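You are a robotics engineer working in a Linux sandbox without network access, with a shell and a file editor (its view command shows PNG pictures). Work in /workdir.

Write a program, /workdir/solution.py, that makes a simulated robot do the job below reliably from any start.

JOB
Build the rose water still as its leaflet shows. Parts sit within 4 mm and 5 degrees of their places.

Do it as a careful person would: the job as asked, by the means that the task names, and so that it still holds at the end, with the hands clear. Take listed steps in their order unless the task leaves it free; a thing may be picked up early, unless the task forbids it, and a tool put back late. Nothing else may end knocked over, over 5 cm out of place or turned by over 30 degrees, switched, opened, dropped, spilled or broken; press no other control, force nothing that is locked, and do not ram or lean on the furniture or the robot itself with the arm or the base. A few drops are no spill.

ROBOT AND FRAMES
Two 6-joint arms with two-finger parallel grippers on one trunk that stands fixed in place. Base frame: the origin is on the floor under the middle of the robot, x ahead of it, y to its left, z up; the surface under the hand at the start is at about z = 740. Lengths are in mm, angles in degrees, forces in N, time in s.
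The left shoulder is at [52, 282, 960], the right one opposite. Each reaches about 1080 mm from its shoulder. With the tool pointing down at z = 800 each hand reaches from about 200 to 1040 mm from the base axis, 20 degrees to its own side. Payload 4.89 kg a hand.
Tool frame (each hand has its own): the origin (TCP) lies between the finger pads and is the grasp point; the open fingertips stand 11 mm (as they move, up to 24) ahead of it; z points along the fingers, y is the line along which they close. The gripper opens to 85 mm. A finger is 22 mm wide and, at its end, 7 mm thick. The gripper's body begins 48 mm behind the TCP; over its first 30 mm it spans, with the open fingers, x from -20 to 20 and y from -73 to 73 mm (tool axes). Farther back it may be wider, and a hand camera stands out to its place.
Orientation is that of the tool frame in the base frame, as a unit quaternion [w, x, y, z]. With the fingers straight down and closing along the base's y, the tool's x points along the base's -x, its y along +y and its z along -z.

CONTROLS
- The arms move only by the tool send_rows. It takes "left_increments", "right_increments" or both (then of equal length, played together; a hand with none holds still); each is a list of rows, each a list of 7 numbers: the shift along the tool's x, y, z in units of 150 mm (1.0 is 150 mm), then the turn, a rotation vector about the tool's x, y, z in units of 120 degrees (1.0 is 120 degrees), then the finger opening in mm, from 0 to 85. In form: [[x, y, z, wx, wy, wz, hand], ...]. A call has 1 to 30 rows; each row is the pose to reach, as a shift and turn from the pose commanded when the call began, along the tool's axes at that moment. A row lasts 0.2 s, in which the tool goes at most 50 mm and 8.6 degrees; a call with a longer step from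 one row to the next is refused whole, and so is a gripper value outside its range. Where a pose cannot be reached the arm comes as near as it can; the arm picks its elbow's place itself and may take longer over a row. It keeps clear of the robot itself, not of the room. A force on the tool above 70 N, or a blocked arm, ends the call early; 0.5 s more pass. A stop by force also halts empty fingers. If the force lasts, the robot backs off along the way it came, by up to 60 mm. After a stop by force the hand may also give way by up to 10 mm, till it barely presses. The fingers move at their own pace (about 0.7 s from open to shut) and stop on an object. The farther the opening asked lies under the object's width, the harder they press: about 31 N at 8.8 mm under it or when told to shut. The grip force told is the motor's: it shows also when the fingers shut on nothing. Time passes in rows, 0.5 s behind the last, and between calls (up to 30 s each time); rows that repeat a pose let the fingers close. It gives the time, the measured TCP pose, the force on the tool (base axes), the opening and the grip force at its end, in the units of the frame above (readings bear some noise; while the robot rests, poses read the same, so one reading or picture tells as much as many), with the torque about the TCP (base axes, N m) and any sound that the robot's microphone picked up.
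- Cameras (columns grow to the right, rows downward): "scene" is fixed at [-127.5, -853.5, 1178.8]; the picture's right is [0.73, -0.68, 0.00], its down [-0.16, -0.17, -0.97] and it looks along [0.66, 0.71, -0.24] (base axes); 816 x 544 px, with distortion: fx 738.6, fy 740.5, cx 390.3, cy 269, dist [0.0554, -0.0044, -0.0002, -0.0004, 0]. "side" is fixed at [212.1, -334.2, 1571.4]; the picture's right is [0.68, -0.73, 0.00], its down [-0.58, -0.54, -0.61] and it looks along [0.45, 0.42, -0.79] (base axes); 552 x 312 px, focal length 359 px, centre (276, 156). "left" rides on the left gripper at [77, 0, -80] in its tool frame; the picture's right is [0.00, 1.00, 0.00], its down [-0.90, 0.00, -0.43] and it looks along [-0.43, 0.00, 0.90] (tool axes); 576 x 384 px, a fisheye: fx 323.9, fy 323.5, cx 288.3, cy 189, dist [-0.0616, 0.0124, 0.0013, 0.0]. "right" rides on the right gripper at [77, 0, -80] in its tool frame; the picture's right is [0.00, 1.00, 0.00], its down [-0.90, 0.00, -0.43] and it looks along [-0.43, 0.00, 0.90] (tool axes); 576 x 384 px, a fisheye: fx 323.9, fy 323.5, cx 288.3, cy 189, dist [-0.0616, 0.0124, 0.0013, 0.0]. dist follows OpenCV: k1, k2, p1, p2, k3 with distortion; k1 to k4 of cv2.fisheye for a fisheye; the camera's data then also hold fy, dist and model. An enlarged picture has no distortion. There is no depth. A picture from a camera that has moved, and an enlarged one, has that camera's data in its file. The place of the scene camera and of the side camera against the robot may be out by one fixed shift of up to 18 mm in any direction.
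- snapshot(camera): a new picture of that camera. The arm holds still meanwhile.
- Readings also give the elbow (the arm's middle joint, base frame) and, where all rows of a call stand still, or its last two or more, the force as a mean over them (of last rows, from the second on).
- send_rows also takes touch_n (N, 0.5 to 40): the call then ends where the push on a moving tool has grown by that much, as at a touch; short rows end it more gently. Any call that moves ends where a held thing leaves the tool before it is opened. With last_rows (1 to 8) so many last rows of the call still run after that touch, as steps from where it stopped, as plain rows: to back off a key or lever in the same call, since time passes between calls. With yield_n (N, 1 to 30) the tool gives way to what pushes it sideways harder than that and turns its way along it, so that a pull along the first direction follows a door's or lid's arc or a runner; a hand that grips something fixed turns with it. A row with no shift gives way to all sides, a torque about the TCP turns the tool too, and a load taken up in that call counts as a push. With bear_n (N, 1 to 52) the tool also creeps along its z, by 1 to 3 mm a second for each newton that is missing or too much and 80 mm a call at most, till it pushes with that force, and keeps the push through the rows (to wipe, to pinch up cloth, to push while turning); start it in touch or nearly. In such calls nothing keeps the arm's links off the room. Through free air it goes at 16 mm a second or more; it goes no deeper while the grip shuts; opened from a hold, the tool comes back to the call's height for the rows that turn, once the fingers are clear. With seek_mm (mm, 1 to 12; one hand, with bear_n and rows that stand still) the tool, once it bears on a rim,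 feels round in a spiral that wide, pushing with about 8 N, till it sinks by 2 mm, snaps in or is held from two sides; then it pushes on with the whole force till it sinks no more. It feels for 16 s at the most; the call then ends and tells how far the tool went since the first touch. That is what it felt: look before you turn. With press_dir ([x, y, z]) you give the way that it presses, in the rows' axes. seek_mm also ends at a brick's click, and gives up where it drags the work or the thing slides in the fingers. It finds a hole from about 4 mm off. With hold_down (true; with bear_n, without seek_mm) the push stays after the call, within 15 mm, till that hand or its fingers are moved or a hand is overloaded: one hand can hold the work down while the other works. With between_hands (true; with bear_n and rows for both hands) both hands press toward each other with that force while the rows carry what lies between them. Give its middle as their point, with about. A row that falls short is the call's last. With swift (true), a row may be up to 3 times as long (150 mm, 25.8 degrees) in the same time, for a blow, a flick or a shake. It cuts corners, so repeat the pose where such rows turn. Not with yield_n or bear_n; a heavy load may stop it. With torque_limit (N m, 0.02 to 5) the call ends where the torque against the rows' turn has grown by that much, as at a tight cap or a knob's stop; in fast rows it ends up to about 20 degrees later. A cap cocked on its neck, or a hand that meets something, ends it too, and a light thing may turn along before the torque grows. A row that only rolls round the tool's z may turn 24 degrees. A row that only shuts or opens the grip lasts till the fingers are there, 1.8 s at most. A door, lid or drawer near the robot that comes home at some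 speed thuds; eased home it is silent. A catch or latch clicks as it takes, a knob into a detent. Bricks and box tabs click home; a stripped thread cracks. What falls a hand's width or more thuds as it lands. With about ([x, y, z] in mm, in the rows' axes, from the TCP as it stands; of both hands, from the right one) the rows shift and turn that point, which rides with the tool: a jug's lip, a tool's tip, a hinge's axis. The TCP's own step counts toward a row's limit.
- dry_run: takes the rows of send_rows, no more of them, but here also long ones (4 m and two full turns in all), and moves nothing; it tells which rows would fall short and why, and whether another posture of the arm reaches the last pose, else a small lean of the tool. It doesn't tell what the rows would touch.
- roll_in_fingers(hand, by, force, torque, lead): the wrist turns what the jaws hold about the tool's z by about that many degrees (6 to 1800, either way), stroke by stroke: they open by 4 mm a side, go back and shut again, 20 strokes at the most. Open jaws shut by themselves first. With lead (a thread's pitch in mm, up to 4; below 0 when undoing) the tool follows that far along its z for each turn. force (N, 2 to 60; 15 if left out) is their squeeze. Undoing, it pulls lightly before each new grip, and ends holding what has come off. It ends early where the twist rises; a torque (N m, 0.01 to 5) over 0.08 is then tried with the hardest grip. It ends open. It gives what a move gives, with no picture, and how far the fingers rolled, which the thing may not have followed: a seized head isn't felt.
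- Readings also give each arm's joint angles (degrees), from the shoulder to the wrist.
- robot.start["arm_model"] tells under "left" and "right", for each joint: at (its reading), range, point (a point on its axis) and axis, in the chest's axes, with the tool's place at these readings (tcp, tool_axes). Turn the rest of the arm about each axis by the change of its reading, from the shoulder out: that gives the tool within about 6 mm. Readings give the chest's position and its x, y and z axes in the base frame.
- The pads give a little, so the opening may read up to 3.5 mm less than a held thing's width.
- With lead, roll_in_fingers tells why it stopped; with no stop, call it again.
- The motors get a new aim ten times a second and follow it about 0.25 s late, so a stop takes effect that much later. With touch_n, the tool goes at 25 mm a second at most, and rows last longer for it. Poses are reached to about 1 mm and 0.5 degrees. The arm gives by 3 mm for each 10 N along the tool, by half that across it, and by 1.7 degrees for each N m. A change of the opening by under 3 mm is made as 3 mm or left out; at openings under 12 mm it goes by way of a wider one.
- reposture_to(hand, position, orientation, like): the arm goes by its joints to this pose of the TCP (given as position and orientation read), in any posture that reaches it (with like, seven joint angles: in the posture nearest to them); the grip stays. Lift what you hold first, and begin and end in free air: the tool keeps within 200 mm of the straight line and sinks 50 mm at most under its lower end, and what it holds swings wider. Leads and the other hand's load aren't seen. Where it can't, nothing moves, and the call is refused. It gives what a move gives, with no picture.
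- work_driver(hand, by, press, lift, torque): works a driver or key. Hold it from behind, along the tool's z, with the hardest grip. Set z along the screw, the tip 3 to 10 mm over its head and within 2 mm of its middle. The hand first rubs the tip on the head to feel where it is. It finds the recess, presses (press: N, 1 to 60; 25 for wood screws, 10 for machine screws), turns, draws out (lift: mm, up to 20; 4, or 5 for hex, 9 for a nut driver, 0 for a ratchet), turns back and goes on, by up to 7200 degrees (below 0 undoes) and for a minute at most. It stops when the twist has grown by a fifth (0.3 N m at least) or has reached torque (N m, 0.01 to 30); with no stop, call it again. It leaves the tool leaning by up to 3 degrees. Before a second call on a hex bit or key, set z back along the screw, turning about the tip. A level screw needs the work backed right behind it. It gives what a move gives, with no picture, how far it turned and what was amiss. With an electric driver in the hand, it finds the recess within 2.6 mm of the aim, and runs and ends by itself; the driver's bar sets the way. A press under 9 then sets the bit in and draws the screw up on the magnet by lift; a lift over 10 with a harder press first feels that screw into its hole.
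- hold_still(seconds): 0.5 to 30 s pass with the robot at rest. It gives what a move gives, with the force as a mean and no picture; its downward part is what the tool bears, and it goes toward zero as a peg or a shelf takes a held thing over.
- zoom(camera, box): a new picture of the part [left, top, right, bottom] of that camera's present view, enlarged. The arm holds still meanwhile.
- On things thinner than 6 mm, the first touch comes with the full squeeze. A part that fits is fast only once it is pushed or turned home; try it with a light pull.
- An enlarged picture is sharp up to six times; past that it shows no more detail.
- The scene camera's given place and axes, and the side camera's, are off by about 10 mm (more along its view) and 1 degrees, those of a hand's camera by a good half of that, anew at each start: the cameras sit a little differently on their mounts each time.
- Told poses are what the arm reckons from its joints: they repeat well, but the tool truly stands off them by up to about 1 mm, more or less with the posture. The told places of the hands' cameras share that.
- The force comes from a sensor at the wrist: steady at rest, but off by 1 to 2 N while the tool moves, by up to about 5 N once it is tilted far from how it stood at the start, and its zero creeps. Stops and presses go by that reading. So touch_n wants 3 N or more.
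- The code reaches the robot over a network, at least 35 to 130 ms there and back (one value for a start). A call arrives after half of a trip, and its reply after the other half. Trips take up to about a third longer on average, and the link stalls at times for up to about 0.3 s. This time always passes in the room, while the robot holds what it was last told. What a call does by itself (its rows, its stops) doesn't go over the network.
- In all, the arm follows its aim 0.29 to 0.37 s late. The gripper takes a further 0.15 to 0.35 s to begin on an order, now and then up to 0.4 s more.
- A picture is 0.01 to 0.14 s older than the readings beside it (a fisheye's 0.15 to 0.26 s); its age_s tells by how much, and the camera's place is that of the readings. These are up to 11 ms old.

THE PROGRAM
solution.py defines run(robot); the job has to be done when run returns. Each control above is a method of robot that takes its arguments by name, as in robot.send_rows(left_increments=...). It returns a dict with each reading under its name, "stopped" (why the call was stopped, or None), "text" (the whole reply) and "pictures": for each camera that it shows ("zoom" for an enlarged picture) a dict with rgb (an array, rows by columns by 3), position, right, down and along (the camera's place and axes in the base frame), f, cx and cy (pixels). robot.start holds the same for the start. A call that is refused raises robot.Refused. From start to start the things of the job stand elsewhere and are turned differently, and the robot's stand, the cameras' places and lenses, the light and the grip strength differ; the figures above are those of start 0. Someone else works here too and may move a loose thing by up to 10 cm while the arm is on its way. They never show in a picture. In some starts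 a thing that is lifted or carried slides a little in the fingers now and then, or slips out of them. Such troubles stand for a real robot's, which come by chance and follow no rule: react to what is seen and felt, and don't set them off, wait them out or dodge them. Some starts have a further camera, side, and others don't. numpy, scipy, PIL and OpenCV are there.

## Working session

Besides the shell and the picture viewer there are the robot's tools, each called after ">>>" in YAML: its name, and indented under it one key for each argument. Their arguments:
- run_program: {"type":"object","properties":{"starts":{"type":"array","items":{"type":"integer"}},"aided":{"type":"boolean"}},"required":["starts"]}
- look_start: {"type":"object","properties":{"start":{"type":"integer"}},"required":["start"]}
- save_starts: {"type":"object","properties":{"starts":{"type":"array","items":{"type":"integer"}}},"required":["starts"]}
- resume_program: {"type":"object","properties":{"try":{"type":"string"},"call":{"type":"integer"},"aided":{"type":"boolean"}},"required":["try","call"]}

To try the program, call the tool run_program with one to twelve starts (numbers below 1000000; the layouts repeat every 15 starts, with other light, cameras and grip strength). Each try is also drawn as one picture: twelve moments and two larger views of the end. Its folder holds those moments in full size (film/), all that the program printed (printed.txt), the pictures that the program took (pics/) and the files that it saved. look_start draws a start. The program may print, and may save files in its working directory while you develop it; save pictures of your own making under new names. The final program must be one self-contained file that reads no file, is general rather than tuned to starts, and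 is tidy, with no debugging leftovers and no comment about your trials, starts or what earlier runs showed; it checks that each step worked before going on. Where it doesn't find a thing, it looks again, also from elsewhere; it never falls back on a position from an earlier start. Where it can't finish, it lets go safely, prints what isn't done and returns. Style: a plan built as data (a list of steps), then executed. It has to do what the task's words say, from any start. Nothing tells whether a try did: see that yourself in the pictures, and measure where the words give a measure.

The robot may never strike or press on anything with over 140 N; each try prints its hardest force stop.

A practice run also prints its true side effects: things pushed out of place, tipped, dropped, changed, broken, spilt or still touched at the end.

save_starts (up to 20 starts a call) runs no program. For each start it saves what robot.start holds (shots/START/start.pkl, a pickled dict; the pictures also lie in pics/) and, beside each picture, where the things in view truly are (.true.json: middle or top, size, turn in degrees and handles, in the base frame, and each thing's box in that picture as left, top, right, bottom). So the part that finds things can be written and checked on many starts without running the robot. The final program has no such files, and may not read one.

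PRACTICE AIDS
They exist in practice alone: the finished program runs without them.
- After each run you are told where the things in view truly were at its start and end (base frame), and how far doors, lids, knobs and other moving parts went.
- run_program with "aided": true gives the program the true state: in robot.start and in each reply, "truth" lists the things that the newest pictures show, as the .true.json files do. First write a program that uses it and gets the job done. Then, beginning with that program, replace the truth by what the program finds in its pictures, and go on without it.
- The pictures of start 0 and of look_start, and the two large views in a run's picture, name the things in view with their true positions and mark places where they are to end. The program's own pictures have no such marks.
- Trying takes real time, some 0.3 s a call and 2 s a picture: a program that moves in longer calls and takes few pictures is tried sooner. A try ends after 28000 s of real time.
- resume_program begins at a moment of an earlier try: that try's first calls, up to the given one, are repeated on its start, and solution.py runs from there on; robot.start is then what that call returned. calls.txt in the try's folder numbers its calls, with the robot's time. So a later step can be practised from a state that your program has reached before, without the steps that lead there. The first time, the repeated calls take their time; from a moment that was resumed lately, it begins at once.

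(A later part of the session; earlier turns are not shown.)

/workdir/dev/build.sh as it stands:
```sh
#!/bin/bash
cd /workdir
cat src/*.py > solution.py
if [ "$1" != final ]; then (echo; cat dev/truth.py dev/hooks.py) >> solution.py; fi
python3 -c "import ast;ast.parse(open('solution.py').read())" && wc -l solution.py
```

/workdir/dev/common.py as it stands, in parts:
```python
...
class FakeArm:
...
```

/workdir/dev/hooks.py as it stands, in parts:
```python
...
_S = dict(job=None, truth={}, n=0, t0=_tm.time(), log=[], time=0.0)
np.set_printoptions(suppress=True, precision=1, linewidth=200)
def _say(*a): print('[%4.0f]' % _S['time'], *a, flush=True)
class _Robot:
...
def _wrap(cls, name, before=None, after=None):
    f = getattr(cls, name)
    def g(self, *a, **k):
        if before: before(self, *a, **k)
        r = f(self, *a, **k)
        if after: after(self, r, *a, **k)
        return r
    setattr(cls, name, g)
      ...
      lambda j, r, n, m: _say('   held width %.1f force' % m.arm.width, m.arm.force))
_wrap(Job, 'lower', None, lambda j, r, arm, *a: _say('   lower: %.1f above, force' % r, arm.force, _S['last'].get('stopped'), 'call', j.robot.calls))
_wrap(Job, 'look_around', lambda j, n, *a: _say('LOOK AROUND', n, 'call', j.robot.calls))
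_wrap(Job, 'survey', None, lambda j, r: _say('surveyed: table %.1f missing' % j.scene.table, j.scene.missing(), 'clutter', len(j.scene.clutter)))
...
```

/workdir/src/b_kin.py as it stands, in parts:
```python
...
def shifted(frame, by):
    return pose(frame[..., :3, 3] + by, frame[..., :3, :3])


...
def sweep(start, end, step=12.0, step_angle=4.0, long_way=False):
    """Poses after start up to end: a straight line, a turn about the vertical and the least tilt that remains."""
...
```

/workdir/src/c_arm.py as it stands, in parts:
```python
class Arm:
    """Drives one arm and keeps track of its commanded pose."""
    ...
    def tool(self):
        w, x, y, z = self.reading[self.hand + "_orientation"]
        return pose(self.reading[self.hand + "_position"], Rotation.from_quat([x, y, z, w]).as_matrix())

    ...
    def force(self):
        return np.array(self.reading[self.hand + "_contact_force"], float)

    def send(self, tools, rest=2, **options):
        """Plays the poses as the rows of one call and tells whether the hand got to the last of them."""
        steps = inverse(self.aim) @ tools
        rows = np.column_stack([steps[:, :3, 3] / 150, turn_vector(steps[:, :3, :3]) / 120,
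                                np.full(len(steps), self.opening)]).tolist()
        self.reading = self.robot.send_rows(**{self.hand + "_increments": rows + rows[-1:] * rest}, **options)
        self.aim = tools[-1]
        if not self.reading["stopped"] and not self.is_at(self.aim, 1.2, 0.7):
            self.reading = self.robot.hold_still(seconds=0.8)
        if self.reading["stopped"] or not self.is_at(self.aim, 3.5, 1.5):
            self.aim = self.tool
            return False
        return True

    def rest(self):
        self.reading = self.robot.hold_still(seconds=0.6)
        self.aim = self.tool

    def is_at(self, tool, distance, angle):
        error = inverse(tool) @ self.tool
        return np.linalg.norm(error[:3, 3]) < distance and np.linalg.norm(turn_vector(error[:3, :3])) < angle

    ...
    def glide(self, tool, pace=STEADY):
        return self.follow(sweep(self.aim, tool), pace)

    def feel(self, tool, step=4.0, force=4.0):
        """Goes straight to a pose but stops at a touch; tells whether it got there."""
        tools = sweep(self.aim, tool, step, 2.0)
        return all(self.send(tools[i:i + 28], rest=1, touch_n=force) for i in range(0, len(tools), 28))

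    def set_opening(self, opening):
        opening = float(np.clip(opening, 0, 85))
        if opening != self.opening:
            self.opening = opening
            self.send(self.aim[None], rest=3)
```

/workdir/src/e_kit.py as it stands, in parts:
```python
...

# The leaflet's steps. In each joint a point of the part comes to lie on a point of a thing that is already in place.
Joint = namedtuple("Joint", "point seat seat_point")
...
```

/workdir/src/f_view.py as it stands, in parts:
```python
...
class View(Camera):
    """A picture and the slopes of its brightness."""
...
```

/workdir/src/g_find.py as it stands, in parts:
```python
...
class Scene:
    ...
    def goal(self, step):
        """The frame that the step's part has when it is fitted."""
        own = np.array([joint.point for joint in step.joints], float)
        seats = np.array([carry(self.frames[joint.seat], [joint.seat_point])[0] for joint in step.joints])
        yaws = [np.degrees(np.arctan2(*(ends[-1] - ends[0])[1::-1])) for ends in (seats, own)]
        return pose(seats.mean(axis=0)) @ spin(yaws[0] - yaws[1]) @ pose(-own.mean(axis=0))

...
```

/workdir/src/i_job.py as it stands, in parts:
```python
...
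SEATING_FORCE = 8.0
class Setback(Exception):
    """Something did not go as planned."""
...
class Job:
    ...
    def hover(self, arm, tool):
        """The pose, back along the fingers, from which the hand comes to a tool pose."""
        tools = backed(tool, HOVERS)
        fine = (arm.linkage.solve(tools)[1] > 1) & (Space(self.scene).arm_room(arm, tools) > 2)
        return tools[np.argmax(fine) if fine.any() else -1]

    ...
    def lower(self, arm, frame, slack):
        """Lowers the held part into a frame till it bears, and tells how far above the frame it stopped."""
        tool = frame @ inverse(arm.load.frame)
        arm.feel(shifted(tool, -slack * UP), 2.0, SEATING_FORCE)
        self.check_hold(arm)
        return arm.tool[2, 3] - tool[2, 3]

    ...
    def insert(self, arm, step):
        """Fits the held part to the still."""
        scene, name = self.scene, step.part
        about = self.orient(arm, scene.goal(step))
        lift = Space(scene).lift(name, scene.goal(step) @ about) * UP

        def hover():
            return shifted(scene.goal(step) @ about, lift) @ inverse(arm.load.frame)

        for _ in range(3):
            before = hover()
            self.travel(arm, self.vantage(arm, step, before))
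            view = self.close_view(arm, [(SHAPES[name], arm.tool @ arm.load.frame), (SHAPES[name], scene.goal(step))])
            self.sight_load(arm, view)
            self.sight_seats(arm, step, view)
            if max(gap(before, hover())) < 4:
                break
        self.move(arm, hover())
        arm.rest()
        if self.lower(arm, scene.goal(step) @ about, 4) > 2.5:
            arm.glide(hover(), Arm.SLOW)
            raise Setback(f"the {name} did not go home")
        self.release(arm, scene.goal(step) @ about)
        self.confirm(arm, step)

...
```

View /workdir/pics/m1.png

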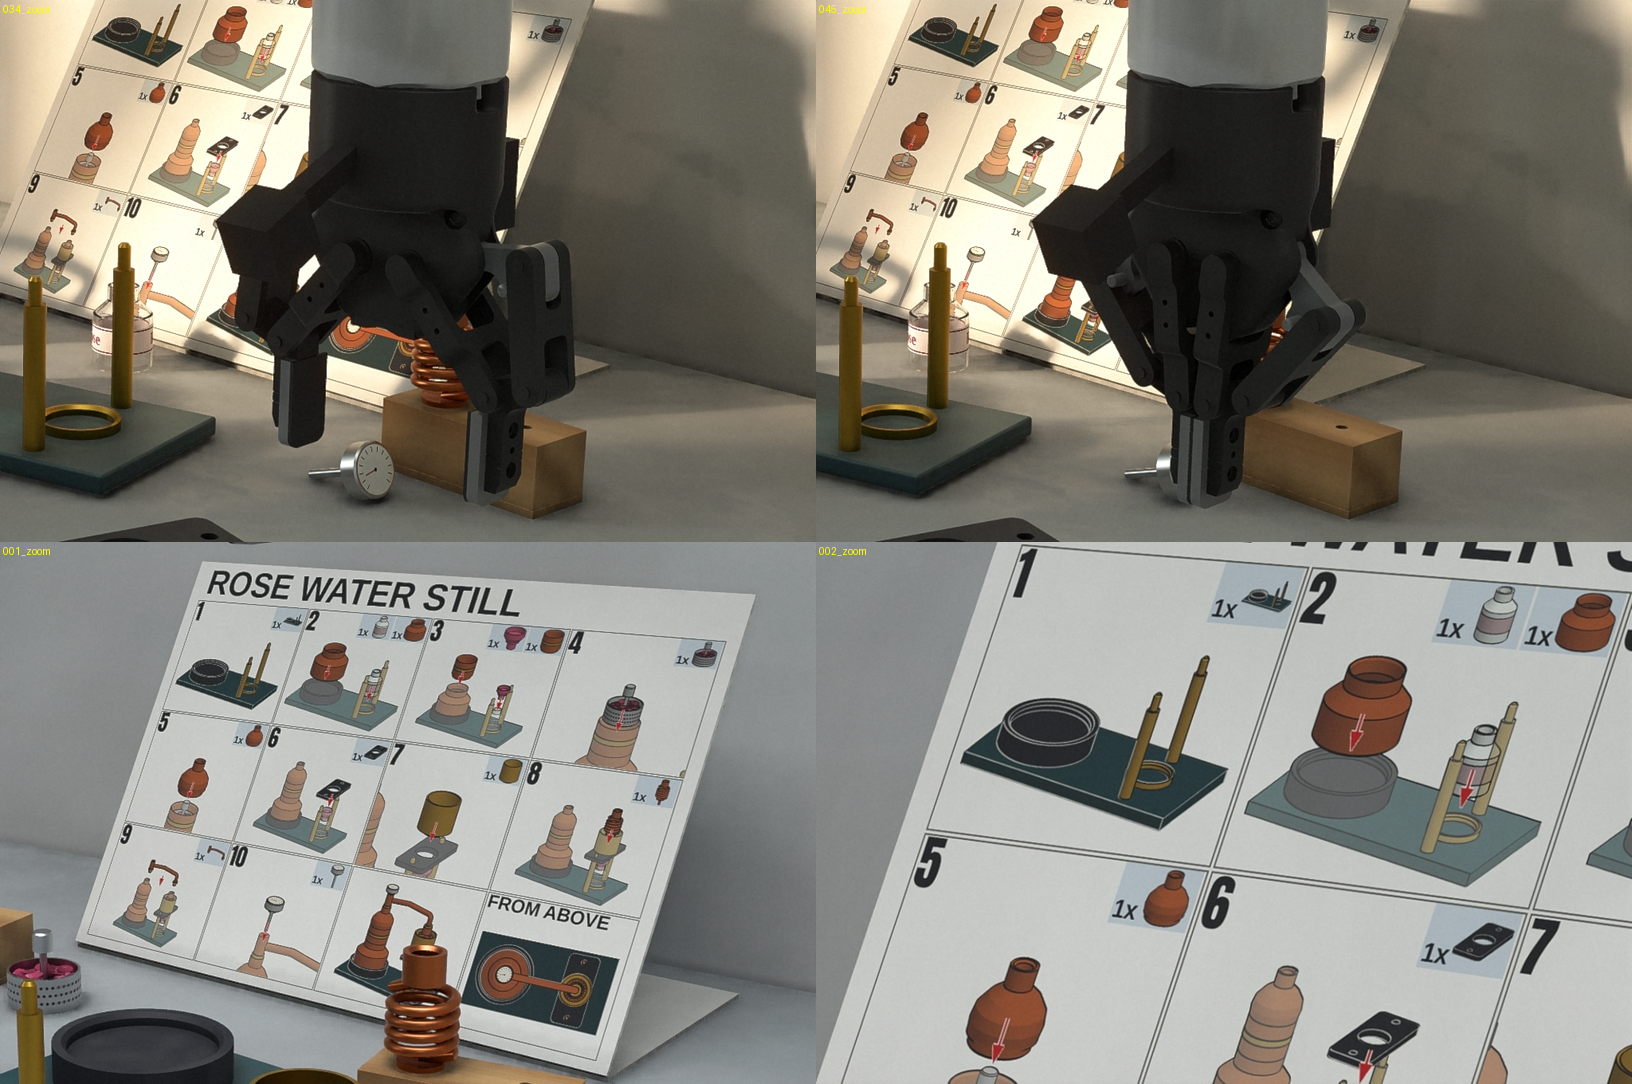

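```bash
cd /workdir && python3 - <<'E'
def sub(path, old, new):
    s=open(path).read(); assert s.count(old)==1,(path,old,s.count(old)); open(path,'w').write(s.replace(old,new))
s=open('src/e_kit.py').read(); a=s.index("# The leaflet's steps")
s=s[:a]+'''# The leaflet's steps. The part goes so deep into its seats; then, in each joint, a point of the part lies on a point
# of a thing that is already in place.
Joint = namedtuple("Joint", "point seat seat_point")
Step = namedtuple("Step", "part depth joints")
PLAN = [
    Step("boiler", 8, [Joint((0, 0, 0), "base", (-62, 0, 28))]),
    Step("flask", 6, [Joint((0, 0, 0), "base", (68, 0, 14))]),
    Step("column", 8, [Joint((0, 0, 8), "boiler", (0, 0, 65))]),
    Step("funnel", 12, [Joint((0, 0, 12), "flask", (0, 0, 55))]),
    Step("basket", 37, [Joint((0, 0, 0), "column", (0, 0, 11))]),
    Step("dome", 8, [Joint((0, 0, 8), "column", (0, 0, 48))]),
    Step("shelf", 16, [Joint((0, -48, 0), "base", (68, -48, 100)), Joint((0, 48, 0), "base", (68, 48, 100))]),
    Step("cup", 6, [Joint((0, 0, 6), "shelf", (0, 0, 8))]),
    Step("coil", 20, [Joint((0, 0, 20), "cup", (0, 0, 10))]),
    Step("neck", 11, [Joint((-65, 0, 0), "dome", (0, 0, 58)), Joint((65, 0, -8), "coil", (0, 0, 84))]),
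    Step("thermometer", 36, [Joint((0, 0, 36), "neck", (-65, 0, 35))]),
]
'''
open('src/e_kit.py','w').write(s)
sub('src/c_arm.py','''    def send(self, tools, rest=2, **options):
        """Plays the poses as the rows of one call and tells whether the hand got to the last of them."""
''','''    def play(self, tools, rest, **options):
        """Plays the poses as the rows of one call and tells whether it ran to its end."""
''')
s=open('src/c_arm.py').read(); a=s.index("        self.aim = tools[-1]\n"); b=s.index("    def rest(self)")
s=s[:a]+'''        self.aim = self.tool if self.reading["stopped"] else tools[-1]
        return not self.reading["stopped"]

    def send(self, tools):
        """Plays the poses in free air and tells whether the hand got to the last of them."""
        if self.play(tools, 2) and not self.is_at(tools[-1], 1.2, 0.7):
            self.rest()
        return not self.reading["stopped"] and self.is_at(tools[-1], 3.5, 1.5)

'''+s[b:]
s=s.replace("self.send(tools[i:i + 28], rest=1, touch_n=force)","self.play(tools[i:i + 28], 1, touch_n=force)")
s=s.replace("self.send(self.aim[None], rest=3)","self.play(self.aim[None], 3)")
s=s.replace('''    def set_opening''','''    def press(self, height, force):
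        """Pushes straight down, ever harder, till the TCP is at a height or the force is reached, and lets off."""
        idle = self.force[2]
        while self.tool[2, 3] > height and self.force[2] - idle < force and self.tool[2, 3] - self.aim[2, 3] < force:
            if not self.play(shifted(self.aim, -2.0 * UP)[None], 1):
                break
        self.let_off()

    def let_off(self):
        """Takes the aim back up to where the hand stands."""
        lead = self.tool[2, 3] - self.aim[2, 3]
        if lead > 1:
            self.play(sweep(self.aim, shifted(self.aim, lead * UP), 6.0), 1)

    def set_opening''')
open('src/c_arm.py','w').write(s)
sub('src/i_job.py','''        arm.feel(shifted(tool, -slack * UP), 2.0, SEATING_FORCE)
''','''        arm.feel(shifted(tool, -slack * UP), 2.0, SEATING_FORCE)
        arm.let_off()
''')
sub('src/i_job.py','''        if self.lower(arm, scene.goal(step) @ about, 4) > 2.5:
            arm.glide(hover(), Arm.SLOW)
            raise Setback(f"the {name} did not go home")
''','''        short = self.lower(arm, scene.goal(step) @ about, 4)
        if short > max(step.depth - 3, 2.5):
            arm.glide(hover(), Arm.SLOW)
            raise Setback(f"the {name} did not enter its seat")
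        if short > 1.5:
            arm.press(arm.tool[2, 3] - short, 30)
''')
sub('dev/hooks.py',"_wrap(Job, 'look_around'","""def _play(a, r, tools, rest, **k):
    import sys
    if sys._getframe(2).f_code.co_name == 'press': _S['press'].append('%.1f:%.0f' % (a.tool[2, 3] - _S['floor'], a.force[2]))
_wrap(Arm, 'play', None, _play)
_wrap(Arm, 'press', lambda a, h, f: _S.update(press=[], floor=h), lambda a, r, *x: _say('   press', *_S['press'], 'force', a.force))
_wrap(Job, 'look_around'""")
sub('dev/hooks.py',"_S['last'].get('stopped'), 'call'","'call'")
sub('dev/hooks.py',"""def _say(*a): print('[%4.0f]' % _S['time'], *a, flush=True)""","""_LOG = open('log.txt', 'w')
def _say(*a): print('[%4.0f]' % _S['time'], *a, flush=True, file=_LOG)
def print(*a, _print=print, **k):
    if 'file' not in k: _print('[%4.0f] >>>' % _S['time'], *a, file=_LOG, flush=True)
    _print(*a, **k)""")
E
dev/build.sh; cat > dev/t14.py <<'E'
exec(open('dev/common.py').read())
def views_from(recs):
    out=[]
    for r in recs:
        a=FakeArm(r['hand']); a.tool=r['tool']; a.width=r['width']; a.mount=r['mount']; a.load=Load(*r['load']) if r['load'] else None
        out.append(View(r['pic'],a,a.load))
    return out
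E
```

```text
1655 solution.py
```

>>> run_program:
  starts: [0,2,4,5,6,8,9,11]
  aided: true

```text
start 0: the program ran to its end; ended at 718 s after 339 calls; force stops 0; side effects: none; picture: runs/012_start0/film.png
truly, at the start (base frame, mm): still base middle [747.0, 101.0, 798.0], turned -78.0 degrees; boiler middle [559.0, 336.0, 772.0], turned -79.0 degrees; column middle [688.0, 404.0, 764.0], turned -94.0 degrees; petal basket middle [564.0, 151.0, 765.0], turned 56.0 degrees; dome middle [677.0, 301.0, 769.0], turned -76.0 degrees; flask middle [903.0, 134.0, 767.0], turned -128.0 degrees; funnel middle [629.0, -248.0, 755.0], turned 135.0 degrees; cooler shelf middle [629.0, -132.0, 756.0], turned -107.0 degrees; cooler cup middle [542.0, -21.0, 768.0], turned -58.0 degrees; cooling coil middle [889.0, -134.0, 804.0], turned -94.0 degrees; thermometer middle [822.0, -114.0, 750.0], turned -5.0 degrees; swan neck middle [862.0, 370.0, 798.0], turned -105.0 degrees; shelf rest middle [629.0, -132.0, 746.0], turned -107.0 degrees; neck block middle [858.0, 356.0, 765.0], turned -105.0 degrees; coil block middle [887.0, -162.0, 761.0], turned -94.0 degrees; tray middle [620.0, -685.0, 754.0], turned -90.0 degrees
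truly, at the end (base frame, mm): still base middle [747.0, 101.0, 798.0], turned -78.0 degrees; boiler middle [734.0, 161.0, 800.0], turned -94.0 degrees; column middle [735.0, 161.0, 849.0], turned -124.0 degrees; petal basket middle [735.0, 161.0, 861.0], turned 56.0 degrees; dome middle [735.0, 161.0, 894.0], turned -91.0 degrees; flask middle [761.0, 34.0, 781.0], turned -97.0 degrees; funnel middle [761.0, 34.0, 812.0], turned 165.0 degrees; cooler shelf middle [762.0, 34.0, 844.0], turned -78.0 degrees; cooler cup middle [761.0, 34.0, 869.0], turned -43.0 degrees; cooling coil middle [761.0, 34.0, 873.0], turned -94.0 degrees; thermometer middle [735.0, 161.0, 950.0], turned 137.0 degrees; swan neck middle [748.0, 98.0, 931.0], turned -78.0 degrees; tray middle [620.0, -685.0, 754.0], turned -90.0 degrees; end cap middle [640.0, 715.0, 747.0], turned -90.0 degrees; bush middle [640.0, 770.0, 744.0], turned -90.0 degrees; drive gear middle [715.0, 645.0, 774.0], turned -90.0 degrees
Setback: the left hand was stopped on its way.
The still is built.

start 2: the program ran to its end; ended at 685 s after 324 calls; force stops 0; side effects: none; picture: runs/012_start2/film.png
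truly, at the start (base frame, mm): still base middle [616.0, -99.0, 798.0], turned 138.0 degrees; boiler middle [693.0, 176.0, 772.0], turned 42.0 degrees; column middle [736.0, 407.0, 764.0], turned -85.0 degrees; petal basket middle [635.0, 304.0, 765.0], turned 63.0 degrees; dome middle [732.0, 311.0, 769.0], turned -177.0 degrees; flask middle [525.0, 94.0, 767.0], turned 46.0 degrees; funnel middle [779.0, -308.0, 755.0], turned 13.0 degrees; cooler shelf middle [662.0, -319.0, 756.0], turned -64.0 degrees; cooler cup middle [908.0, -260.0, 768.0], turned 10.0 degrees; cooling coil middle [799.0, -120.0, 804.0], turned -65.0 degrees; thermometer middle [791.0, -369.0, 750.0], turned -5.0 degrees; swan neck middle [883.0, 285.0, 798.0], turned -100.0 degrees; shelf rest middle [662.0, -319.0, 746.0], turned -64.0 degrees; coil block middle [811.0, -145.0, 761.0], turned -65.0 degrees; tray middle [620.0, -735.0, 754.0], turned -90.0 degrees
truly, at the end (base frame, mm): still base middle [616.0, -99.0, 798.0], turned 138.0 degrees; boiler middle [663.0, -140.0, 800.0], turned 27.0 degrees; column middle [663.0, -141.0, 849.0], turned -129.0 degrees; petal basket middle [663.0, -140.0, 861.0], turned 33.0 degrees; dome middle [664.0, -141.0, 894.0], turned 153.0 degrees; flask middle [567.0, -53.0, 781.0], turned 76.0 degrees; funnel middle [566.0, -53.0, 812.0], turned 43.0 degrees; cooler shelf middle [566.0, -53.0, 844.0], turned -42.0 degrees; cooler cup middle [565.0, -54.0, 869.0], turned 40.0 degrees; cooling coil middle [566.0, -53.0, 873.0], turned -50.0 degrees; thermometer middle [664.0, -140.0, 950.0], turned 89.0 degrees; swan neck middle [616.0, -97.0, 931.0], turned 138.0 degrees; end cap middle [640.0, 665.0, 747.0], turned -90.0 degrees; tray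 middle [620.0, -735.0, 754.0], turned -90.0 degrees; bush middle [640.0, 720.0, 744.0], turned -90.0 degrees; drive gear middle [715.0, 595.0, 774.0], turned -90.0 degrees
The still is built.

start 4: the program ran to its end; ended at 688 s after 302 calls; force stops 0; side effects: none; picture: runs/012_start4/film.png
truly, at the start (base frame, mm): still base middle [763.0, 44.0, 798.0], turned 175.0 degrees; boiler middle [694.0, 271.0, 772.0], turned 69.0 degrees; column middle [635.0, 402.0, 764.0], turned -84.0 degrees; petal basket middle [915.0, 191.0, 765.0], turned -92.0 degrees; dome middle [816.0, 429.0, 769.0], turned -15.0 degrees; flask middle [544.0, -181.0, 767.0], turned 153.0 degrees; funnel middle [770.0, -198.0, 755.0], turned 157.0 degrees; cooler shelf middle [772.0, -301.0, 756.0], turned -57.0 degrees; cooler cup middle [776.0, -102.0, 768.0], turned -142.0 degrees; cooling coil middle [869.0, -115.0, 804.0], turned -83.0 degrees; thermometer middle [917.0, -240.0, 750.0], turned -15.0 degrees; swan neck middle [931.0, 355.0, 798.0], turned -85.0 degrees; neck block middle [933.0, 340.0, 765.0], turned -85.0 degrees; drive gear middle [765.0, 595.0, 774.0], turned -90.0 degrees; crank handle middle [840.0, 635.0, 755.0], turned -90.0 degrees; end cap middle [690.0, 665.0, 747.0], turned -90.0 degrees
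truly, at the end (base frame, mm): still base middle [763.0, 44.0, 798.0], turned 175.0 degrees; boiler middle [825.0, 38.0, 800.0], turned 57.0 degrees; column middle [825.0, 38.0, 849.0], turned -114.0 degrees; petal basket middle [825.0, 37.0, 861.0], turned -110.0 degrees; dome middle [826.0, 37.0, 894.0], turned -42.0 degrees; flask middle [696.0, 50.0, 781.0], turned -163.0 degrees; funnel middle [696.0, 51.0, 812.0], turned 143.0 degrees; cooler shelf middle [695.0, 50.0, 844.0], turned -6.0 degrees; cooler cup middle [696.0, 50.0, 869.0], turned -128.0 degrees; cooling coil middle [756.0, 11.0, 774.0], turned 13.0 degrees; thermometer middle [917.0, -240.0, 750.0], turned -15.0 degrees; swan neck middle [931.0, 355.0, 798.0], turned -85.0 degrees; tray middle [670.0, -735.0, 754.0], turned -90.0 degrees; end cap middle [690.0, 665.0, 747.0], turned -90.0 degrees; bush middle [690.0, 720.0, 744.0], turned -90.0 degrees
Setback: the funnel is not where it was seen.
Setback: the basket is not where it was seen.
Setback: the coil slipped out of the fingers.
Setback: the coil cannot be reached.
Setback: the coil cannot be reached.
Setback: the coil cannot be reached.
Setback: the coil cannot be reached.
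Setback: the coil cannot be reached.
Setback: the coil cannot be reached.
Not fitted: coil, neck, thermometer.

start 5: the program ran to its end; ended at 704 s after 337 calls; force stops 0; side effects: none; picture: runs/012_start5/film.png
truly, at the start (base frame, mm): still base middle [836.0, 6.0, 798.0], turned -84.0 degrees; boiler middle [655.0, 176.0, 772.0], turned -138.0 degrees; column middle [566.0, 375.0, 764.0], turned 104.0 degrees; petal basket middle [611.0, 47.0, 765.0], turned 78.0 degrees; dome middle [1030.0, 251.0, 769.0], turned 51.0 degrees; flask middle [673.0, -160.0, 767.0], turned -142.0 degrees; funnel middle [616.0, -47.0, 755.0], turned 144.0 degrees; cooler shelf middle [853.0, -373.0, 756.0], turned -117.0 degrees; cooler cup middle [645.0, -437.0, 768.0], turned 101.0 degrees; cooling coil middle [895.0, -178.0, 804.0], turned -97.0 degrees; thermometer middle [743.0, -325.0, 750.0], turned -63.0 degrees; swan neck middle [846.0, 305.0, 798.0], turned -95.0 degrees; neck block middle [845.0, 290.0, 765.0], turned -95.0 degrees; drive gear middle [765.0, 545.0, 774.0], turned -90.0 degrees; shelf rest middle [853.0, -373.0, 746.0], turned -117.0 degrees; coil block middle [892.0, -206.0, 761.0], turned -97.0 degrees
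truly, at the end (base frame, mm): still base middle [836.0, 6.0, 798.0], turned -84.0 degrees; boiler middle [830.0, 67.0, 800.0], turned -138.0 degrees; column middle [829.0, 67.0, 849.0], turned 74.0 degrees; petal basket middle [830.0, 68.0, 861.0], turned 79.0 degrees; dome middle [829.0, 68.0, 894.0], turned 35.0 degrees; flask middle [844.0, -61.0, 781.0], turned -142.0 degrees; funnel middle [844.0, -61.0, 812.0], turned 144.0 degrees; cooler shelf middle [843.0, -62.0, 844.0], turned -84.0 degrees; cooler cup middle [843.0, -62.0, 869.0], turned 131.0 degrees; cooling coil middle [843.0, -61.0, 875.0], turned -83.0 degrees; thermometer middle [829.0, 68.0, 950.0], turned 149.0 degrees; swan neck middle [836.0, 4.0, 932.0], turned -84.0 degrees; end cap middle [690.0, 615.0, 747.0], turned -90.0 degrees; bush middle [690.0, 670.0, 744.0], turned -90.0 degrees; tray middle [670.0, -785.0, 754.0], turned -90.0 degrees
Setback: the right hand was stopped on its way.
Setback: the left hand was stopped on its way.
The still is built.

start 6: the program ran to its end; ended at 743 s after 357 calls; force stops 0; side effects: none; picture: runs/012_start6/film.png
truly, at the start (base frame, mm): still base middle [586.0, -172.0, 798.0], turned 175.0 degrees; boiler middle [518.0, 259.0, 772.0], turned 3.0 degrees; column middle [833.0, 117.0, 764.0], turned 11.0 degrees; petal basket middle [675.0, 293.0, 765.0], turned -82.0 degrees; dome middle [680.0, -9.0, 769.0], turned 125.0 degrees; flask middle [523.0, -292.0, 767.0], turned 165.0 degrees; funnel middle [895.0, -91.0, 755.0], turned -170.0 degrees; cooler shelf middle [687.0, -377.0, 756.0], turned -92.0 degrees; cooler cup middle [794.0, -4.0, 768.0], turned 63.0 degrees; cooling coil middle [782.0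, -156.0, 804.0], turned -100.0 degrees; thermometer middle [894.0, -203.0, 750.0], turned 3.0 degrees; swan neck middle [859.0, 299.0, 798.0], turned -102.0 degrees; shelf rest middle [687.0, -377.0, 746.0], turned -92.0 degrees; coil block middle [777.0, -184.0, 761.0], turned -100.0 degrees; neck block middle [856.0, 285.0, 765.0], turned -102.0 degrees
truly, at the end (base frame, mm): still base middle [586.0, -172.0, 798.0], turned 175.0 degrees; boiler middle [647.0, -178.0, 800.0], turned -27.0 degrees; column middle [648.0, -178.0, 849.0], turned -4.0 degrees; petal basket middle [647.0, -178.0, 861.0], turned -112.0 degrees; dome middle [648.0, -178.0, 894.0], turned 110.0 degrees; flask middle [519.0, -165.0, 781.0], turned -135.0 degrees; funnel middle [520.0, -165.0, 812.0], turned -95.0 degrees; cooler shelf middle [519.0, -165.0, 844.0], turned -5.0 degrees; cooler cup middle [518.0, -165.0, 869.0], turned 62.0 degrees; cooling coil middle [519.0, -165.0, 873.0], turned -99.0 degrees; thermometer middle [648.0, -178.0, 950.0], turned 105.0 degrees; swan neck middle [584.0, -171.0, 931.0], turned 174.0 degrees; end cap middle [640.0, 615.0, 747.0], turned -90.0 degrees; bush middle [640.0, 670.0, 744.0], turned -90.0 degrees; tray middle [620.0, -785.0, 754.0], turned -90.0 degrees; small gear middle [715.0, 625.0, 749.0], turned -90.0 degrees
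Setback: the right hand was stopped on its way.
Setback: the dome is not where it was seen.
The still is built.

start 8: the program ran to its end; ended at 697 s after 320 calls; force stops 0; side effects: none; picture: runs/012_start8/film.png
truly, at the start (base frame, mm): still base middle [721.0, 66.0, 798.0], turned 165.0 degrees; boiler middle [708.0, 351.0, 772.0], turned -89.0 degrees; column middle [502.0, 137.0, 764.0], turned -97.0 degrees; petal basket middle [693.0, 489.0, 765.0], turned -149.0 degrees; dome middle [545.0, 443.0, 769.0], turned -164.0 degrees; flask middle [555.0, -108.0, 767.0], turned 44.0 degrees; funnel middle [869.0, -138.0, 755.0], turned -57.0 degrees; cooler shelf middle [613.0, -240.0, 756.0], turned -93.0 degrees; cooler cup middle [935.0, -280.0, 768.0], turned 166.0 degrees; cooling coil middle [755.0, -83.0, 804.0], turned -103.0 degrees; thermometer middle [737.0, -309.0, 750.0], turned 61.0 degrees; swan neck middle [890.0, 302.0, 798.0], turned -97.0 degrees; shelf rest middle [613.0, -240.0, 746.0], turned -93.0 degrees; coil block middle [748.0, -111.0, 761.0], turned -103.0 degrees; neck block middle [889.0, 287.0, 765.0], turned -97.0 degrees
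truly, at the end (base frame, mm): still base middle [721.0, 66.0, 798.0], turned 165.0 degrees; boiler middle [781.0, 50.0, 800.0], turned -104.0 degrees; column middle [781.0, 51.0, 849.0], turned -97.0 degrees; petal basket middle [781.0, 51.0, 861.0], turned 178.0 degrees; dome middle [781.0, 51.0, 894.0], turned 168.0 degrees; flask middle [656.0, 84.0, 781.0], turned 75.0 degrees; funnel middle [656.0, 83.0, 812.0], turned -26.0 degrees; cooler shelf middle [655.0, 84.0, 844.0], turned -15.0 degrees; cooler cup middle [654.0, 84.0, 869.0], turned -163.0 degrees; cooling coil middle [655.0, 85.0, 873.0], turned -88.0 degrees; thermometer middle [780.0, 52.0, 950.0], turned 120.0 degrees; swan neck middle [718.0, 68.0, 931.0], turned 165.0 degrees; tray middle [620.0, -685.0, 754.0], turned -90.0 degrees; end cap middle [640.0, 715.0, 747.0], turned -90.0 degrees; bush middle [640.0, 770.0, 744.0], turned -90.0 degrees; drive gear middle [715.0, 645.0, 774.0], turned -90.0 degrees
Setback: the left hand was stopped on its way.
The still is built.

start 9: the program ran to its end; ended at 730 s after 346 calls; force stops 0; side effects: none; picture: runs/012_start9/film.png
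truly, at the start (base frame, mm): still base middle [704.0, 199.0, 798.0], turned -179.0 degrees; boiler middle [662.0, 378.0, 772.0], turned 3.0 degrees; column middle [1017.0, 389.0, 764.0], turned 115.0 degrees; petal basket middle [626.0, 547.0, 765.0], turned -100.0 degrees; dome middle [760.0, 341.0, 769.0], turned -99.0 degrees; flask middle [844.0, 39.0, 767.0], turned -162.0 degrees; funnel middle [739.0, 49.0, 755.0], turned 165.0 degrees; cooler shelf middle [794.0, -242.0, 756.0], turned -98.0 degrees; cooler cup middle [617.0, -14.0, 768.0], turned -4.0 degrees; cooling coil middle [809.0, -58.0, 804.0], turned -82.0 degrees; thermometer middle [572.0, -162.0, 750.0], turned -125.0 degrees; swan neck middle [865.0, 420.0, 798.0], turned -90.0 degrees; coil block middle [813.0, -85.0, 761.0], turned -82.0 degrees; shelf rest middle [794.0, -242.0, 746.0], turned -98.0 degrees
truly, at the end (base frame, mm): still base middle [704.0, 199.0, 798.0], turned -179.0 degrees; boiler middle [766.0, 200.0, 800.0], turned -15.0 degrees; column middle [766.0, 200.0, 849.0], turned 115.0 degrees; petal basket middle [766.0, 201.0, 861.0], turned -130.0 degrees; dome middle [766.0, 199.0, 894.0], turned -99.0 degrees; flask middle [637.0, 197.0, 781.0], turned 153.0 degrees; funnel middle [637.0, 197.0, 812.0], turned 75.0 degrees; cooler shelf middle [636.0, 197.0, 844.0], turned 1.0 degrees; cooler cup middle [635.0, 198.0, 869.0], turned 11.0 degrees; cooling coil middle [636.0, 198.0, 874.0], turned -66.0 degrees; thermometer middle [767.0, 199.0, 950.0], turned 120.0 degrees; swan neck middle [702.0, 198.0, 932.0], turned -179.0 degrees; tray middle [620.0, -635.0, 754.0], turned -90.0 degrees; end cap middle [640.0, 765.0, 747.0], turned -90.0 degrees; drive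 gear middle [715.0, 695.0, 774.0], turned -90.0 degrees; bush middle [640.0, 820.0, 744.0], turned -90.0 degrees
Setback: the funnel is not where it was seen.
The still is built.

start 11: the program ran to its end; ended at 753 s after 343 calls; force stops 0; side effects: none; picture: runs/012_start11/film.png
truly, at the start (base frame, mm): still base middle [849.0, 92.0, 798.0], turned -89.0 degrees; boiler middle [695.0, 73.0, 772.0], turned 75.0 degrees; column middle [734.0, 328.0, 764.0], turned -70.0 degrees; petal basket middle [652.0, 272.0, 765.0], turned 83.0 degrees; dome middle [810.0, 448.0, 769.0], turned 172.0 degrees; flask middle [756.0, -123.0, 767.0], turned -108.0 degrees; funnel middle [689.0, -198.0, 755.0], turned -178.0 degrees; cooler shelf middle [791.0, -258.0, 756.0], turned -95.0 degrees; cooler cup middle [638.0, -45.0, 768.0], turned -68.0 degrees; cooling coil middle [917.0, -92.0, 804.0], turned -88.0 degrees; thermometer middle [946.0, -232.0, 750.0], turned -106.0 degrees; swan neck middle [907.0, 355.0, 798.0], turned -95.0 degrees; neck block middle [906.0, 340.0, 765.0], turned -95.0 degrees; shelf rest middle [791.0, -258.0, 746.0], turned -95.0 degrees
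truly, at the end (base frame, mm): still base middle [849.0, 92.0, 798.0], turned -89.0 degrees; boiler middle [849.0, 154.0, 800.0], turned 73.0 degrees; column middle [849.0, 154.0, 849.0], turned -85.0 degrees; petal basket middle [849.0, 153.0, 861.0], turned 67.0 degrees; dome middle [850.0, 154.0, 894.0], turned 142.0 degrees; flask middle [851.0, 24.0, 781.0], turned -124.0 degrees; funnel middle [851.0, 24.0, 812.0], turned -178.0 degrees; cooler shelf middle [851.0, 24.0, 844.0], turned -89.0 degrees; cooler cup middle [850.0, 24.0, 869.0], turned -68.0 degrees; cooling coil middle [851.0, 24.0, 876.0], turned -88.0 degrees; thermometer middle [850.0, 154.0, 950.0], turned 136.0 degrees; swan neck middle [850.0, 89.0, 933.0], turned -89.0 degrees; tray middle [720.0, -685.0, 754.0], turned -90.0 degrees
Setback: the hand met something by the boiler.
Setback: the boiler is not where it was seen.
Setback: the right hand was stopped on its way.
The still is built.
```

```bash
cd /workdir; for s in 0 2 4 5 6 8 9 11; do echo "== $s"; grep -E "press|>>>|STOPPED|SOUND|LOOK|end real|surveyed" runs/012_start$s/log.txt | cut -c1-260 | uniq | head -16; grep lower runs/012_start$s/log.txt | awk '{for(i=1;i<=NF;i++) if($i=="lower:") printf "%s ", $(i+1)}'; echo; done
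```

```text
== 0
[  76] surveyed: table 739.7 missing ['basket'] clutter 10282
[ 285] LOOK AROUND basket call 128
[ 577]    press 14.2:3 14.2:7 14.1:10 14.0:13 14.0:15 12.6:16 9.8:17 8.3:16 7.8:20 7.9:22 2.1:16 2.0:19 1.8:22 -1.5:21 force [-1.   1.8  0.9]
[ 599] >>> Setback: the left hand was stopped on its way.
[ 704]    press 1.9:4 1.9:7 1.9:10 1.7:13 1.6:16 1.5:19 1.3:23 1.1:24 -0.3:26 force [-4.3  3.4  1. ]
[ 718] >>> The still is built.
[ 718] end real 1045
0.6 0.3 0.5 0.1 -0.1 0.9 -0.2 -0.6 14.2 0.7 2.0 
== 2
[  76] surveyed: table 739.0 missing [] clutter 8913
[ 456]    press 4.9:5 4.9:11 4.8:14 4.8:20 4.8:21 3.6:24 2.7:26 0.5:26 -0.9:26 force [1.1 1.2 0.8]
[ 559]    press 14.1:4 14.1:9 14.1:12 13.3:15 11.6:15 10.1:15 8.1:16 7.4:18 6.4:20 1.7:15 0.7:16 0.6:20 -1.9:20 force [ 2.3  0.7 -0.3]
[ 674]    press 2.2:4 2.2:8 2.1:11 1.9:15 1.8:19 1.4:22 0.3:22 -1.4:23 force [0.  0.5 0.3]
[ 685] >>> The still is built.
[ 685] end real 1012
0.4 1.0 0.6 0.1 0.4 0.1 5.0 -1.3 14.2 0.3 2.2 
== 4
[  78] surveyed: table 739.6 missing [] clutter 6494
[ 287] >>> Setback: the funnel is not where it was seen.
[ 287] LOOK AROUND funnel call 121
[ 390] >>> Setback: the basket is not where it was seen.
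[ 390] LOOK AROUND basket call 169
[ 643]    STOPPED send_rows stopped in row 14 (right hand): the held thing left the tool; the commanded pose is now the measured one call 286
[ 643] >>> Setback: the coil slipped out of the fingers.
[ 643] LOOK AROUND coil call 286
[ 672] >>> Setback: the coil cannot be reached.
[ 688] >>> Not fitted: coil, neck, thermometer.
[ 688] end real 824
0.6 0.1 0.5 0.7 -0.0 0.8 -0.2 -0.8 
== 5
[  75] surveyed: table 738.5 missing [] clutter 5645
[ 548]    press 14.4:4 14.4:8 14.3:10 14.3:13 14.3:16 14.0:18 13.2:20 10.3:20 9.0:19 8.3:21 7.8:23 6.6:24 5.0:25 3.7:26 -1.2:22 force [ 0.8  0.3 -0.2]
[ 563] >>> Setback: the right hand was stopped on its way.
[ 570] >>> Setback: the left hand was stopped on its way.
[ 616]    press 2.3:3 2.3:6 2.3:9 2.3:13 2.2:16 2.1:19 2.0:21 1.9:24 0.2:24 -2.8:24 force [-0.3  1.2  0.5]
[ 690]    press 3.0:4 2.9:7 2.9:10 2.8:13 2.5:16 2.3:19 2.3:21 0.5:22 0.2:25 -1.7:25 force [0.2 1.6 3.2]
[ 704] >>> The still is built.
[ 704] end real 1053
0.9 0.5 0.4 0.9 0.4 0.6 0.3 -0.5 14.4 2.3 3.0 
== 6
[  73] surveyed: table 738.7 missing [] clutter 8796
[ 374] >>> Setback: the right hand was stopped on its way.
[ 390] >>> Setback: the dome is not where it was seen.
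[ 390] LOOK AROUND dome call 172
[ 606]    press 14.8:6 14.8:10 14.6:14 13.4:16 12.0:17 9.9:16 8.7:19 7.7:21 3.4:15 2.7:18 1.2:20 -0.3:21 force [ 1.  -0.9  0.6]
[ 665]    press 1.9:5 1.9:8 1.9:12 1.9:16 1.9:19 1.8:23 0.6:25 -0.4:25 force [0.3 0.3 1.4]
[ 732]    press 1.8:5 1.8:10 1.7:14 1.5:17 1.3:20 0.5:22 -1.0:24 force [2.7 0.7 1.4]
[ 743] >>> The still is built.
[ 743] end real 1108
1.4 0.3 1.0 0.4 0.7 0.5 0.1 -0.8 14.8 1.9 1.8 
== 8
[  77] surveyed: table 739.6 missing [] clutter 8417
[ 217] >>> Setback: the left hand was stopped on its way.
[ 565]    press 14.9:4 14.9:7 14.8:11 12.7:11 10.7:11 8.9:12 8.8:15 6.9:15 2.8:12 2.7:15 -0.1:14 force [1.1 0.4 0.5]
[ 685]    press 1.9:2 1.9:5 1.9:8 1.8:12 1.7:14 1.6:18 1.3:20 0.3:20 -0.8:22 force [ 1.8  0.8 -0.6]
[ 697] >>> The still is built.
[ 697] end real 1008
0.2 0.6 0.3 0.1 0.8 0.7 0.3 -0.7 14.9 1.0 2.0 
== 9
[  76] surveyed: table 739.6 missing [] clutter 10277
[ 154]    press 4.2:3 4.1:7 4.0:11 3.9:15 2.7:16 1.3:16 -0.1:17 force [-0.1  0.1 -1.4]
[ 265] >>> Setback: the funnel is not where it was seen.
[ 265] LOOK AROUND funnel call 122
[ 602]    press 15.0:5 14.9:10 14.9:14 14.8:16 13.8:18 11.7:18 9.8:17 8.6:19 7.5:22 6.5:24 1.9:18 1.0:19 0.9:23 -0.8:24 force [ 1.  -0.1  0.8]
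[ 717]    press 2.3:3 2.2:6 2.2:8 2.2:11 2.0:14 1.9:17 1.8:19 0.6:20 0.6:22 -0.2:24 force [ 1.5  0.4 -0.1]
[ 730] >>> The still is built.
[ 730] end real 1052
4.3 0.6 0.8 1.4 0.1 0.2 0.6 -0.3 15.0 1.0 2.3 
== 11
[  78] surveyed: table 739.5 missing [] clutter 8761
[ 132] >>> Setback: the hand met something by the boiler.
[ 135] >>> Setback: the boiler is not where it was seen.
[ 135] LOOK AROUND boiler call 52
[ 615]    press 14.4:4 14.3:7 14.3:10 14.3:13 14.2:16 13.2:17 11.7:17 9.7:17 8.0:18 7.8:20 6.2:21 5.4:24 -0.1:18 force [-1.   0.1  0.9]
[ 631] >>> Setback: the right hand was stopped on its way.
[ 739]    press 2.0:4 2.0:7 2.0:10 1.9:13 1.9:16 1.5:18 1.4:20 1.3:23 -0.3:24 force [-1.7  2.1  2.2]
[ 753] >>> The still is built.
[ 753] end real 1057
0.4 -0.1 1.0 0.3 0.5 0.6 -0.1 -0.7 14.4 1.3 2.1 
```

```bash
cd /workdir && c() { echo "== $1 $2"; grep -B${3:-3} -A${4:-4} -m1 -E "$2" runs/012_start$1/log.txt | cut -c1-130; }; c 0 "stopped on its" 3 2; c 5 "stopped on its" 3 3; c 6 "stopped on its" 2 12; c 8 "stopped on its" 2 2; c 11 "stopped on its" 3 2;  c 11 "met something" 3 9; c 9 "lower: 4.3" 5 3;  c 2 "lower: 5.0" 5 3
```

```text
== 0 stopped on its
[ 577]    press 14.2:3 14.2:7 14.1:10 14.0:13 14.0:15 12.6:16 9.8:17 8.3:16 7.8:20 7.9:22 2.1:16 2.0:19 1.8:22 -1.5:21 force [-1. 
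[ 584]    fit045 confirm     coil   sup 0.74/0.80* n98 d[-1.3 -0.8  1. ] a1.4 err [-0.7  0.3  1.7]
[ 584] PICK neck left cost 0.4 tilt 0 call 274 real 815
[ 599] >>> Setback: the left hand was stopped on its way.
[ 599] PICK neck left cost 0.4 tilt 0 call 279 real 825
[ 603]    fit046 sight_part  neck   sup 0.64*/0.64 n198 d[ 0.1 -0.1  0. ] a0.1 err [ 0.7 -0.  -0.3]
== 5 stopped on its
[ 548]    press 14.4:4 14.4:8 14.3:10 14.3:13 14.3:16 14.0:18 13.2:20 10.3:20 9.0:19 8.3:21 7.8:23 6.6:24 5.0:25 3.7:26 -1.2:22 fo
[ 555]    fit045 confirm     coil   sup 0.68/0.82* n102 d[-1.6  0.4  3.1] a2.0 err [-0.8  0.4  0.6]
[ 555] PICK neck left cost 1.2 tilt 15 call 260 real 779
[ 563] >>> Setback: the right hand was stopped on its way.
[ 563] PICK neck left cost 1.2 tilt 15 call 263 real 786
[ 570] >>> Setback: the left hand was stopped on its way.
[ 570] PICK neck left cost 1.2 tilt 15 call 266 real 791
== 6 stopped on its
[ 359]    fit025 confirm     basket sup 0.37/0.80* n125 d[-0.9 -0.9  1.2] a0.2 err [-0.1  0.2 -0.2]
[ 359] PICK dome right cost 0.1 tilt 0 call 160 real 491
[ 374] >>> Setback: the right hand was stopped on its way.
[ 374] PICK dome right cost 0.1 tilt 0 call 164 real 503
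[ 377]    fit026 sight_part  dome   sup 0.69*/0.69 n158 d[ 0.6 -0.1  0. ] a0.0 err [ 0.7 -0.5 -1.3]
[ 386]    fit027 sight_part  dome   sup 0.07*/0.06 n141 d[ 0.4 -0.   0. ] a0.0 err [-30.  -57.5  -1.3]
[ 390] >>> Setback: the dome is not where it was seen.
[ 390] LOOK AROUND dome call 172
[ 417]    found dome 0.52/0.23 at [710.4  47.7 738.7] err [-0.6 -0.3 -1.3]
[ 417] PICK dome right cost 0.2 tilt 0 call 187 real 551
[ 430]    fit028 sight_part  dome   sup 0.72*/0.71 n158 d[ 0.3 -0.   0. ] a0.0 err [-0.3 -0.3 -1.3]
[ 438]    fit029 sight_part  dome   sup 0.73*/0.73 n142 d[-0.1 -0.2  0. ] a0.0 err [-0.3 -0.5 -1.3]
[ 442]    held width 22.8 force [-0.9 -1.3 -1.4]
[ 447]    fit030 sight_load  dome   sup 0.76*/0.77/0.77 n118 d[-0.4  0.   0.2] a0.1 err [ 0.5 -0.7 -1. ]
[ 447]    fit031 sight_seats base   sup 0.54*/0.54 n637 d[ 0.3 -1.   0. ] a0.1 err [-0.2 -0.3 -0.3]
== 8 stopped on its
[ 202]    fit010 confirm     flask  sup 0.58*/0.59 n256 d[ 0.5 -0.   0.7] a0.1 err [-0.9  0.9 -0.1]
[ 202] PICK column left cost 0.0 tilt 0 call 85 real 299
[ 217] >>> Setback: the left hand was stopped on its way.
[ 217] PICK column left cost 0.0 tilt 0 call 89 real 312
[ 222]    fit011 sight_part  column sup 0.55*/0.55 n227 d[0.6 1.  0. ] a0.0 err [ 0.1  0.2 -0.4]
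== 11 stopped on its
[ 615]    press 14.4:4 14.3:7 14.3:10 14.3:13 14.2:16 13.2:17 11.7:17 9.7:17 8.0:18 7.8:20 6.2:21 5.4:24 -0.1:18 force [-1.   0.1 
[ 622]    fit047 confirm     coil   sup 0.34/0.74* n102 d[-0.7 -0.2  3.4] a0.8 err [-0.6  0.3  1. ]
[ 622] PICK neck left cost 1.0 tilt 15 call 283 real 843
[ 631] >>> Setback: the right hand was stopped on its way.
[ 631] PICK neck left cost 1.0 tilt 15 call 286 real 849
[ 639]    fit048 sight_part  neck   sup 0.69*/0.70 n197 d[-0.8  0.2  0. ] a0.2 err [-0.5 -0.1 -0.5]
== 11 met something
[  78] surveyed: table 739.5 missing [] clutter 8761
[  78] PICK boiler left cost 0.0 tilt 0 call 42 real 179
[ 121]    fit001 sight_part  boiler sup 0.59*/0.59 n315 d[-0.1  0.3  0. ] a0.0 err [0.6 0.3 0. ]
[ 132] >>> Setback: the hand met something by the boiler.
[ 132] PICK boiler left cost 0.0 tilt 0 call 50 real 214
[ 135]    fit002 sight_part  boiler sup 0.03*/0.03 n316 d[-0.1 -1.1  0. ] a0.0 err [-30.5 -51.8  -1. ]
[ 135] >>> Setback: the boiler is not where it was seen.
[ 135] LOOK AROUND boiler call 52
[ 166]    found boiler 0.57/0.17 at [725.8 123.4 739.5] err [-0.2 -0.6 -1. ]
[ 166] PICK boiler left cost 0.0 tilt 0 call 69 real 251
[ 179]    fit003 sight_part  boiler sup 0.68*/0.68 n317 d[0.1 0.4 0. ] a0.0 err [-0.  -0.2 -1. ]
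[ 188]    fit004 sight_part  boiler sup 0.52*/0.52 n290 d[0.  0.1 0. ] a0.0 err [ 0.  -0.2 -1. ]
[ 194]    held width 56.8 force [ 1.  -0.2 -2.3]
== 9 lower: 4.3
[ 117]    fit001 sight_part  boiler sup 0.56*/0.56 n314 d[0.1 0.2 0. ] a0.0 err [-0.3  0.8  0.1]
[ 125]    fit002 sight_part  boiler sup 0.55*/0.55 n300 d[ 0.1 -0.3  0. ] a0.0 err [-0.2  0.6  0.1]
[ 129]    held width 56.7 force [ 0.5  0.  -2.3]
[ 137]    fit003 sight_load  boiler sup 0.68*/0.69/0.69 n278 d[-1.2  0.2  0.5] a0.4 err [-0.3 -0.  -0.4]
[ 137]    fit004 sight_seats base   sup 0.47*/0.48 n351 d[-0.2 -0.2  0. ] a0.2 err [ 0.  -0.3  0.6]
[ 144]    lower: 4.3 above, force [ 0.2  0.6 -0.4] call 60
[ 154]    press 4.2:3 4.1:7 4.0:11 3.9:15 2.7:16 1.3:16 -0.1:17 force [-0.1  0.1 -1.4]
[ 160]    fit005 confirm     boiler sup 0.77*/0.77 n295 d[-0.1 -0.1  0.9] a0.1 err [-0.1  0.3  0. ]
[ 160] PICK flask left cost 0.2 tilt 0 call 72 real 258
== 2 lower: 5.0
[ 416]    fit033 sight_part  shelf  sup 0.77*/0.76 n148 d[-0.2  0.9 -0. ] a0.0 err [ 0.   0.8 -1. ]
[ 425]    fit034 sight_part  shelf  sup 0.75*/0.75 n148 d[-0.4 -0.2  0. ] a0.0 err [-0.4  0.6 -1. ]
[ 429]    held width 53.9 force [ 0.3 -0.7 -1.2]
[ 437]    fit035 sight_load  shelf  sup 0.73*/0.74/0.74 n138 d[-0.5 -0.3 -0.5] a0.4 err [-0.6  0.8 -1.5]
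[ 437]    fit036 sight_seats base   sup 0.66*/0.66 n750 d[-0.2  0.6  0. ] a0.0 err [0.6 1.  0. ]
[ 445]    lower: 5.0 above, force [-0.2 -0.6  1. ] call 199
[ 456]    press 4.9:5 4.9:11 4.8:14 4.8:20 4.8:21 3.6:24 2.7:26 0.5:26 -0.9:26 force [1.1 1.2 0.8]
[ 463]    fit037 confirm     shelf  sup 0.74*/0.73 n138 d[-0.4 -0.4 -0.2] a0.1 err [-0.2  0.3 -1.1]
[ 463] PICK cup right cost 0.0 tilt 0 call 213 real 622
```

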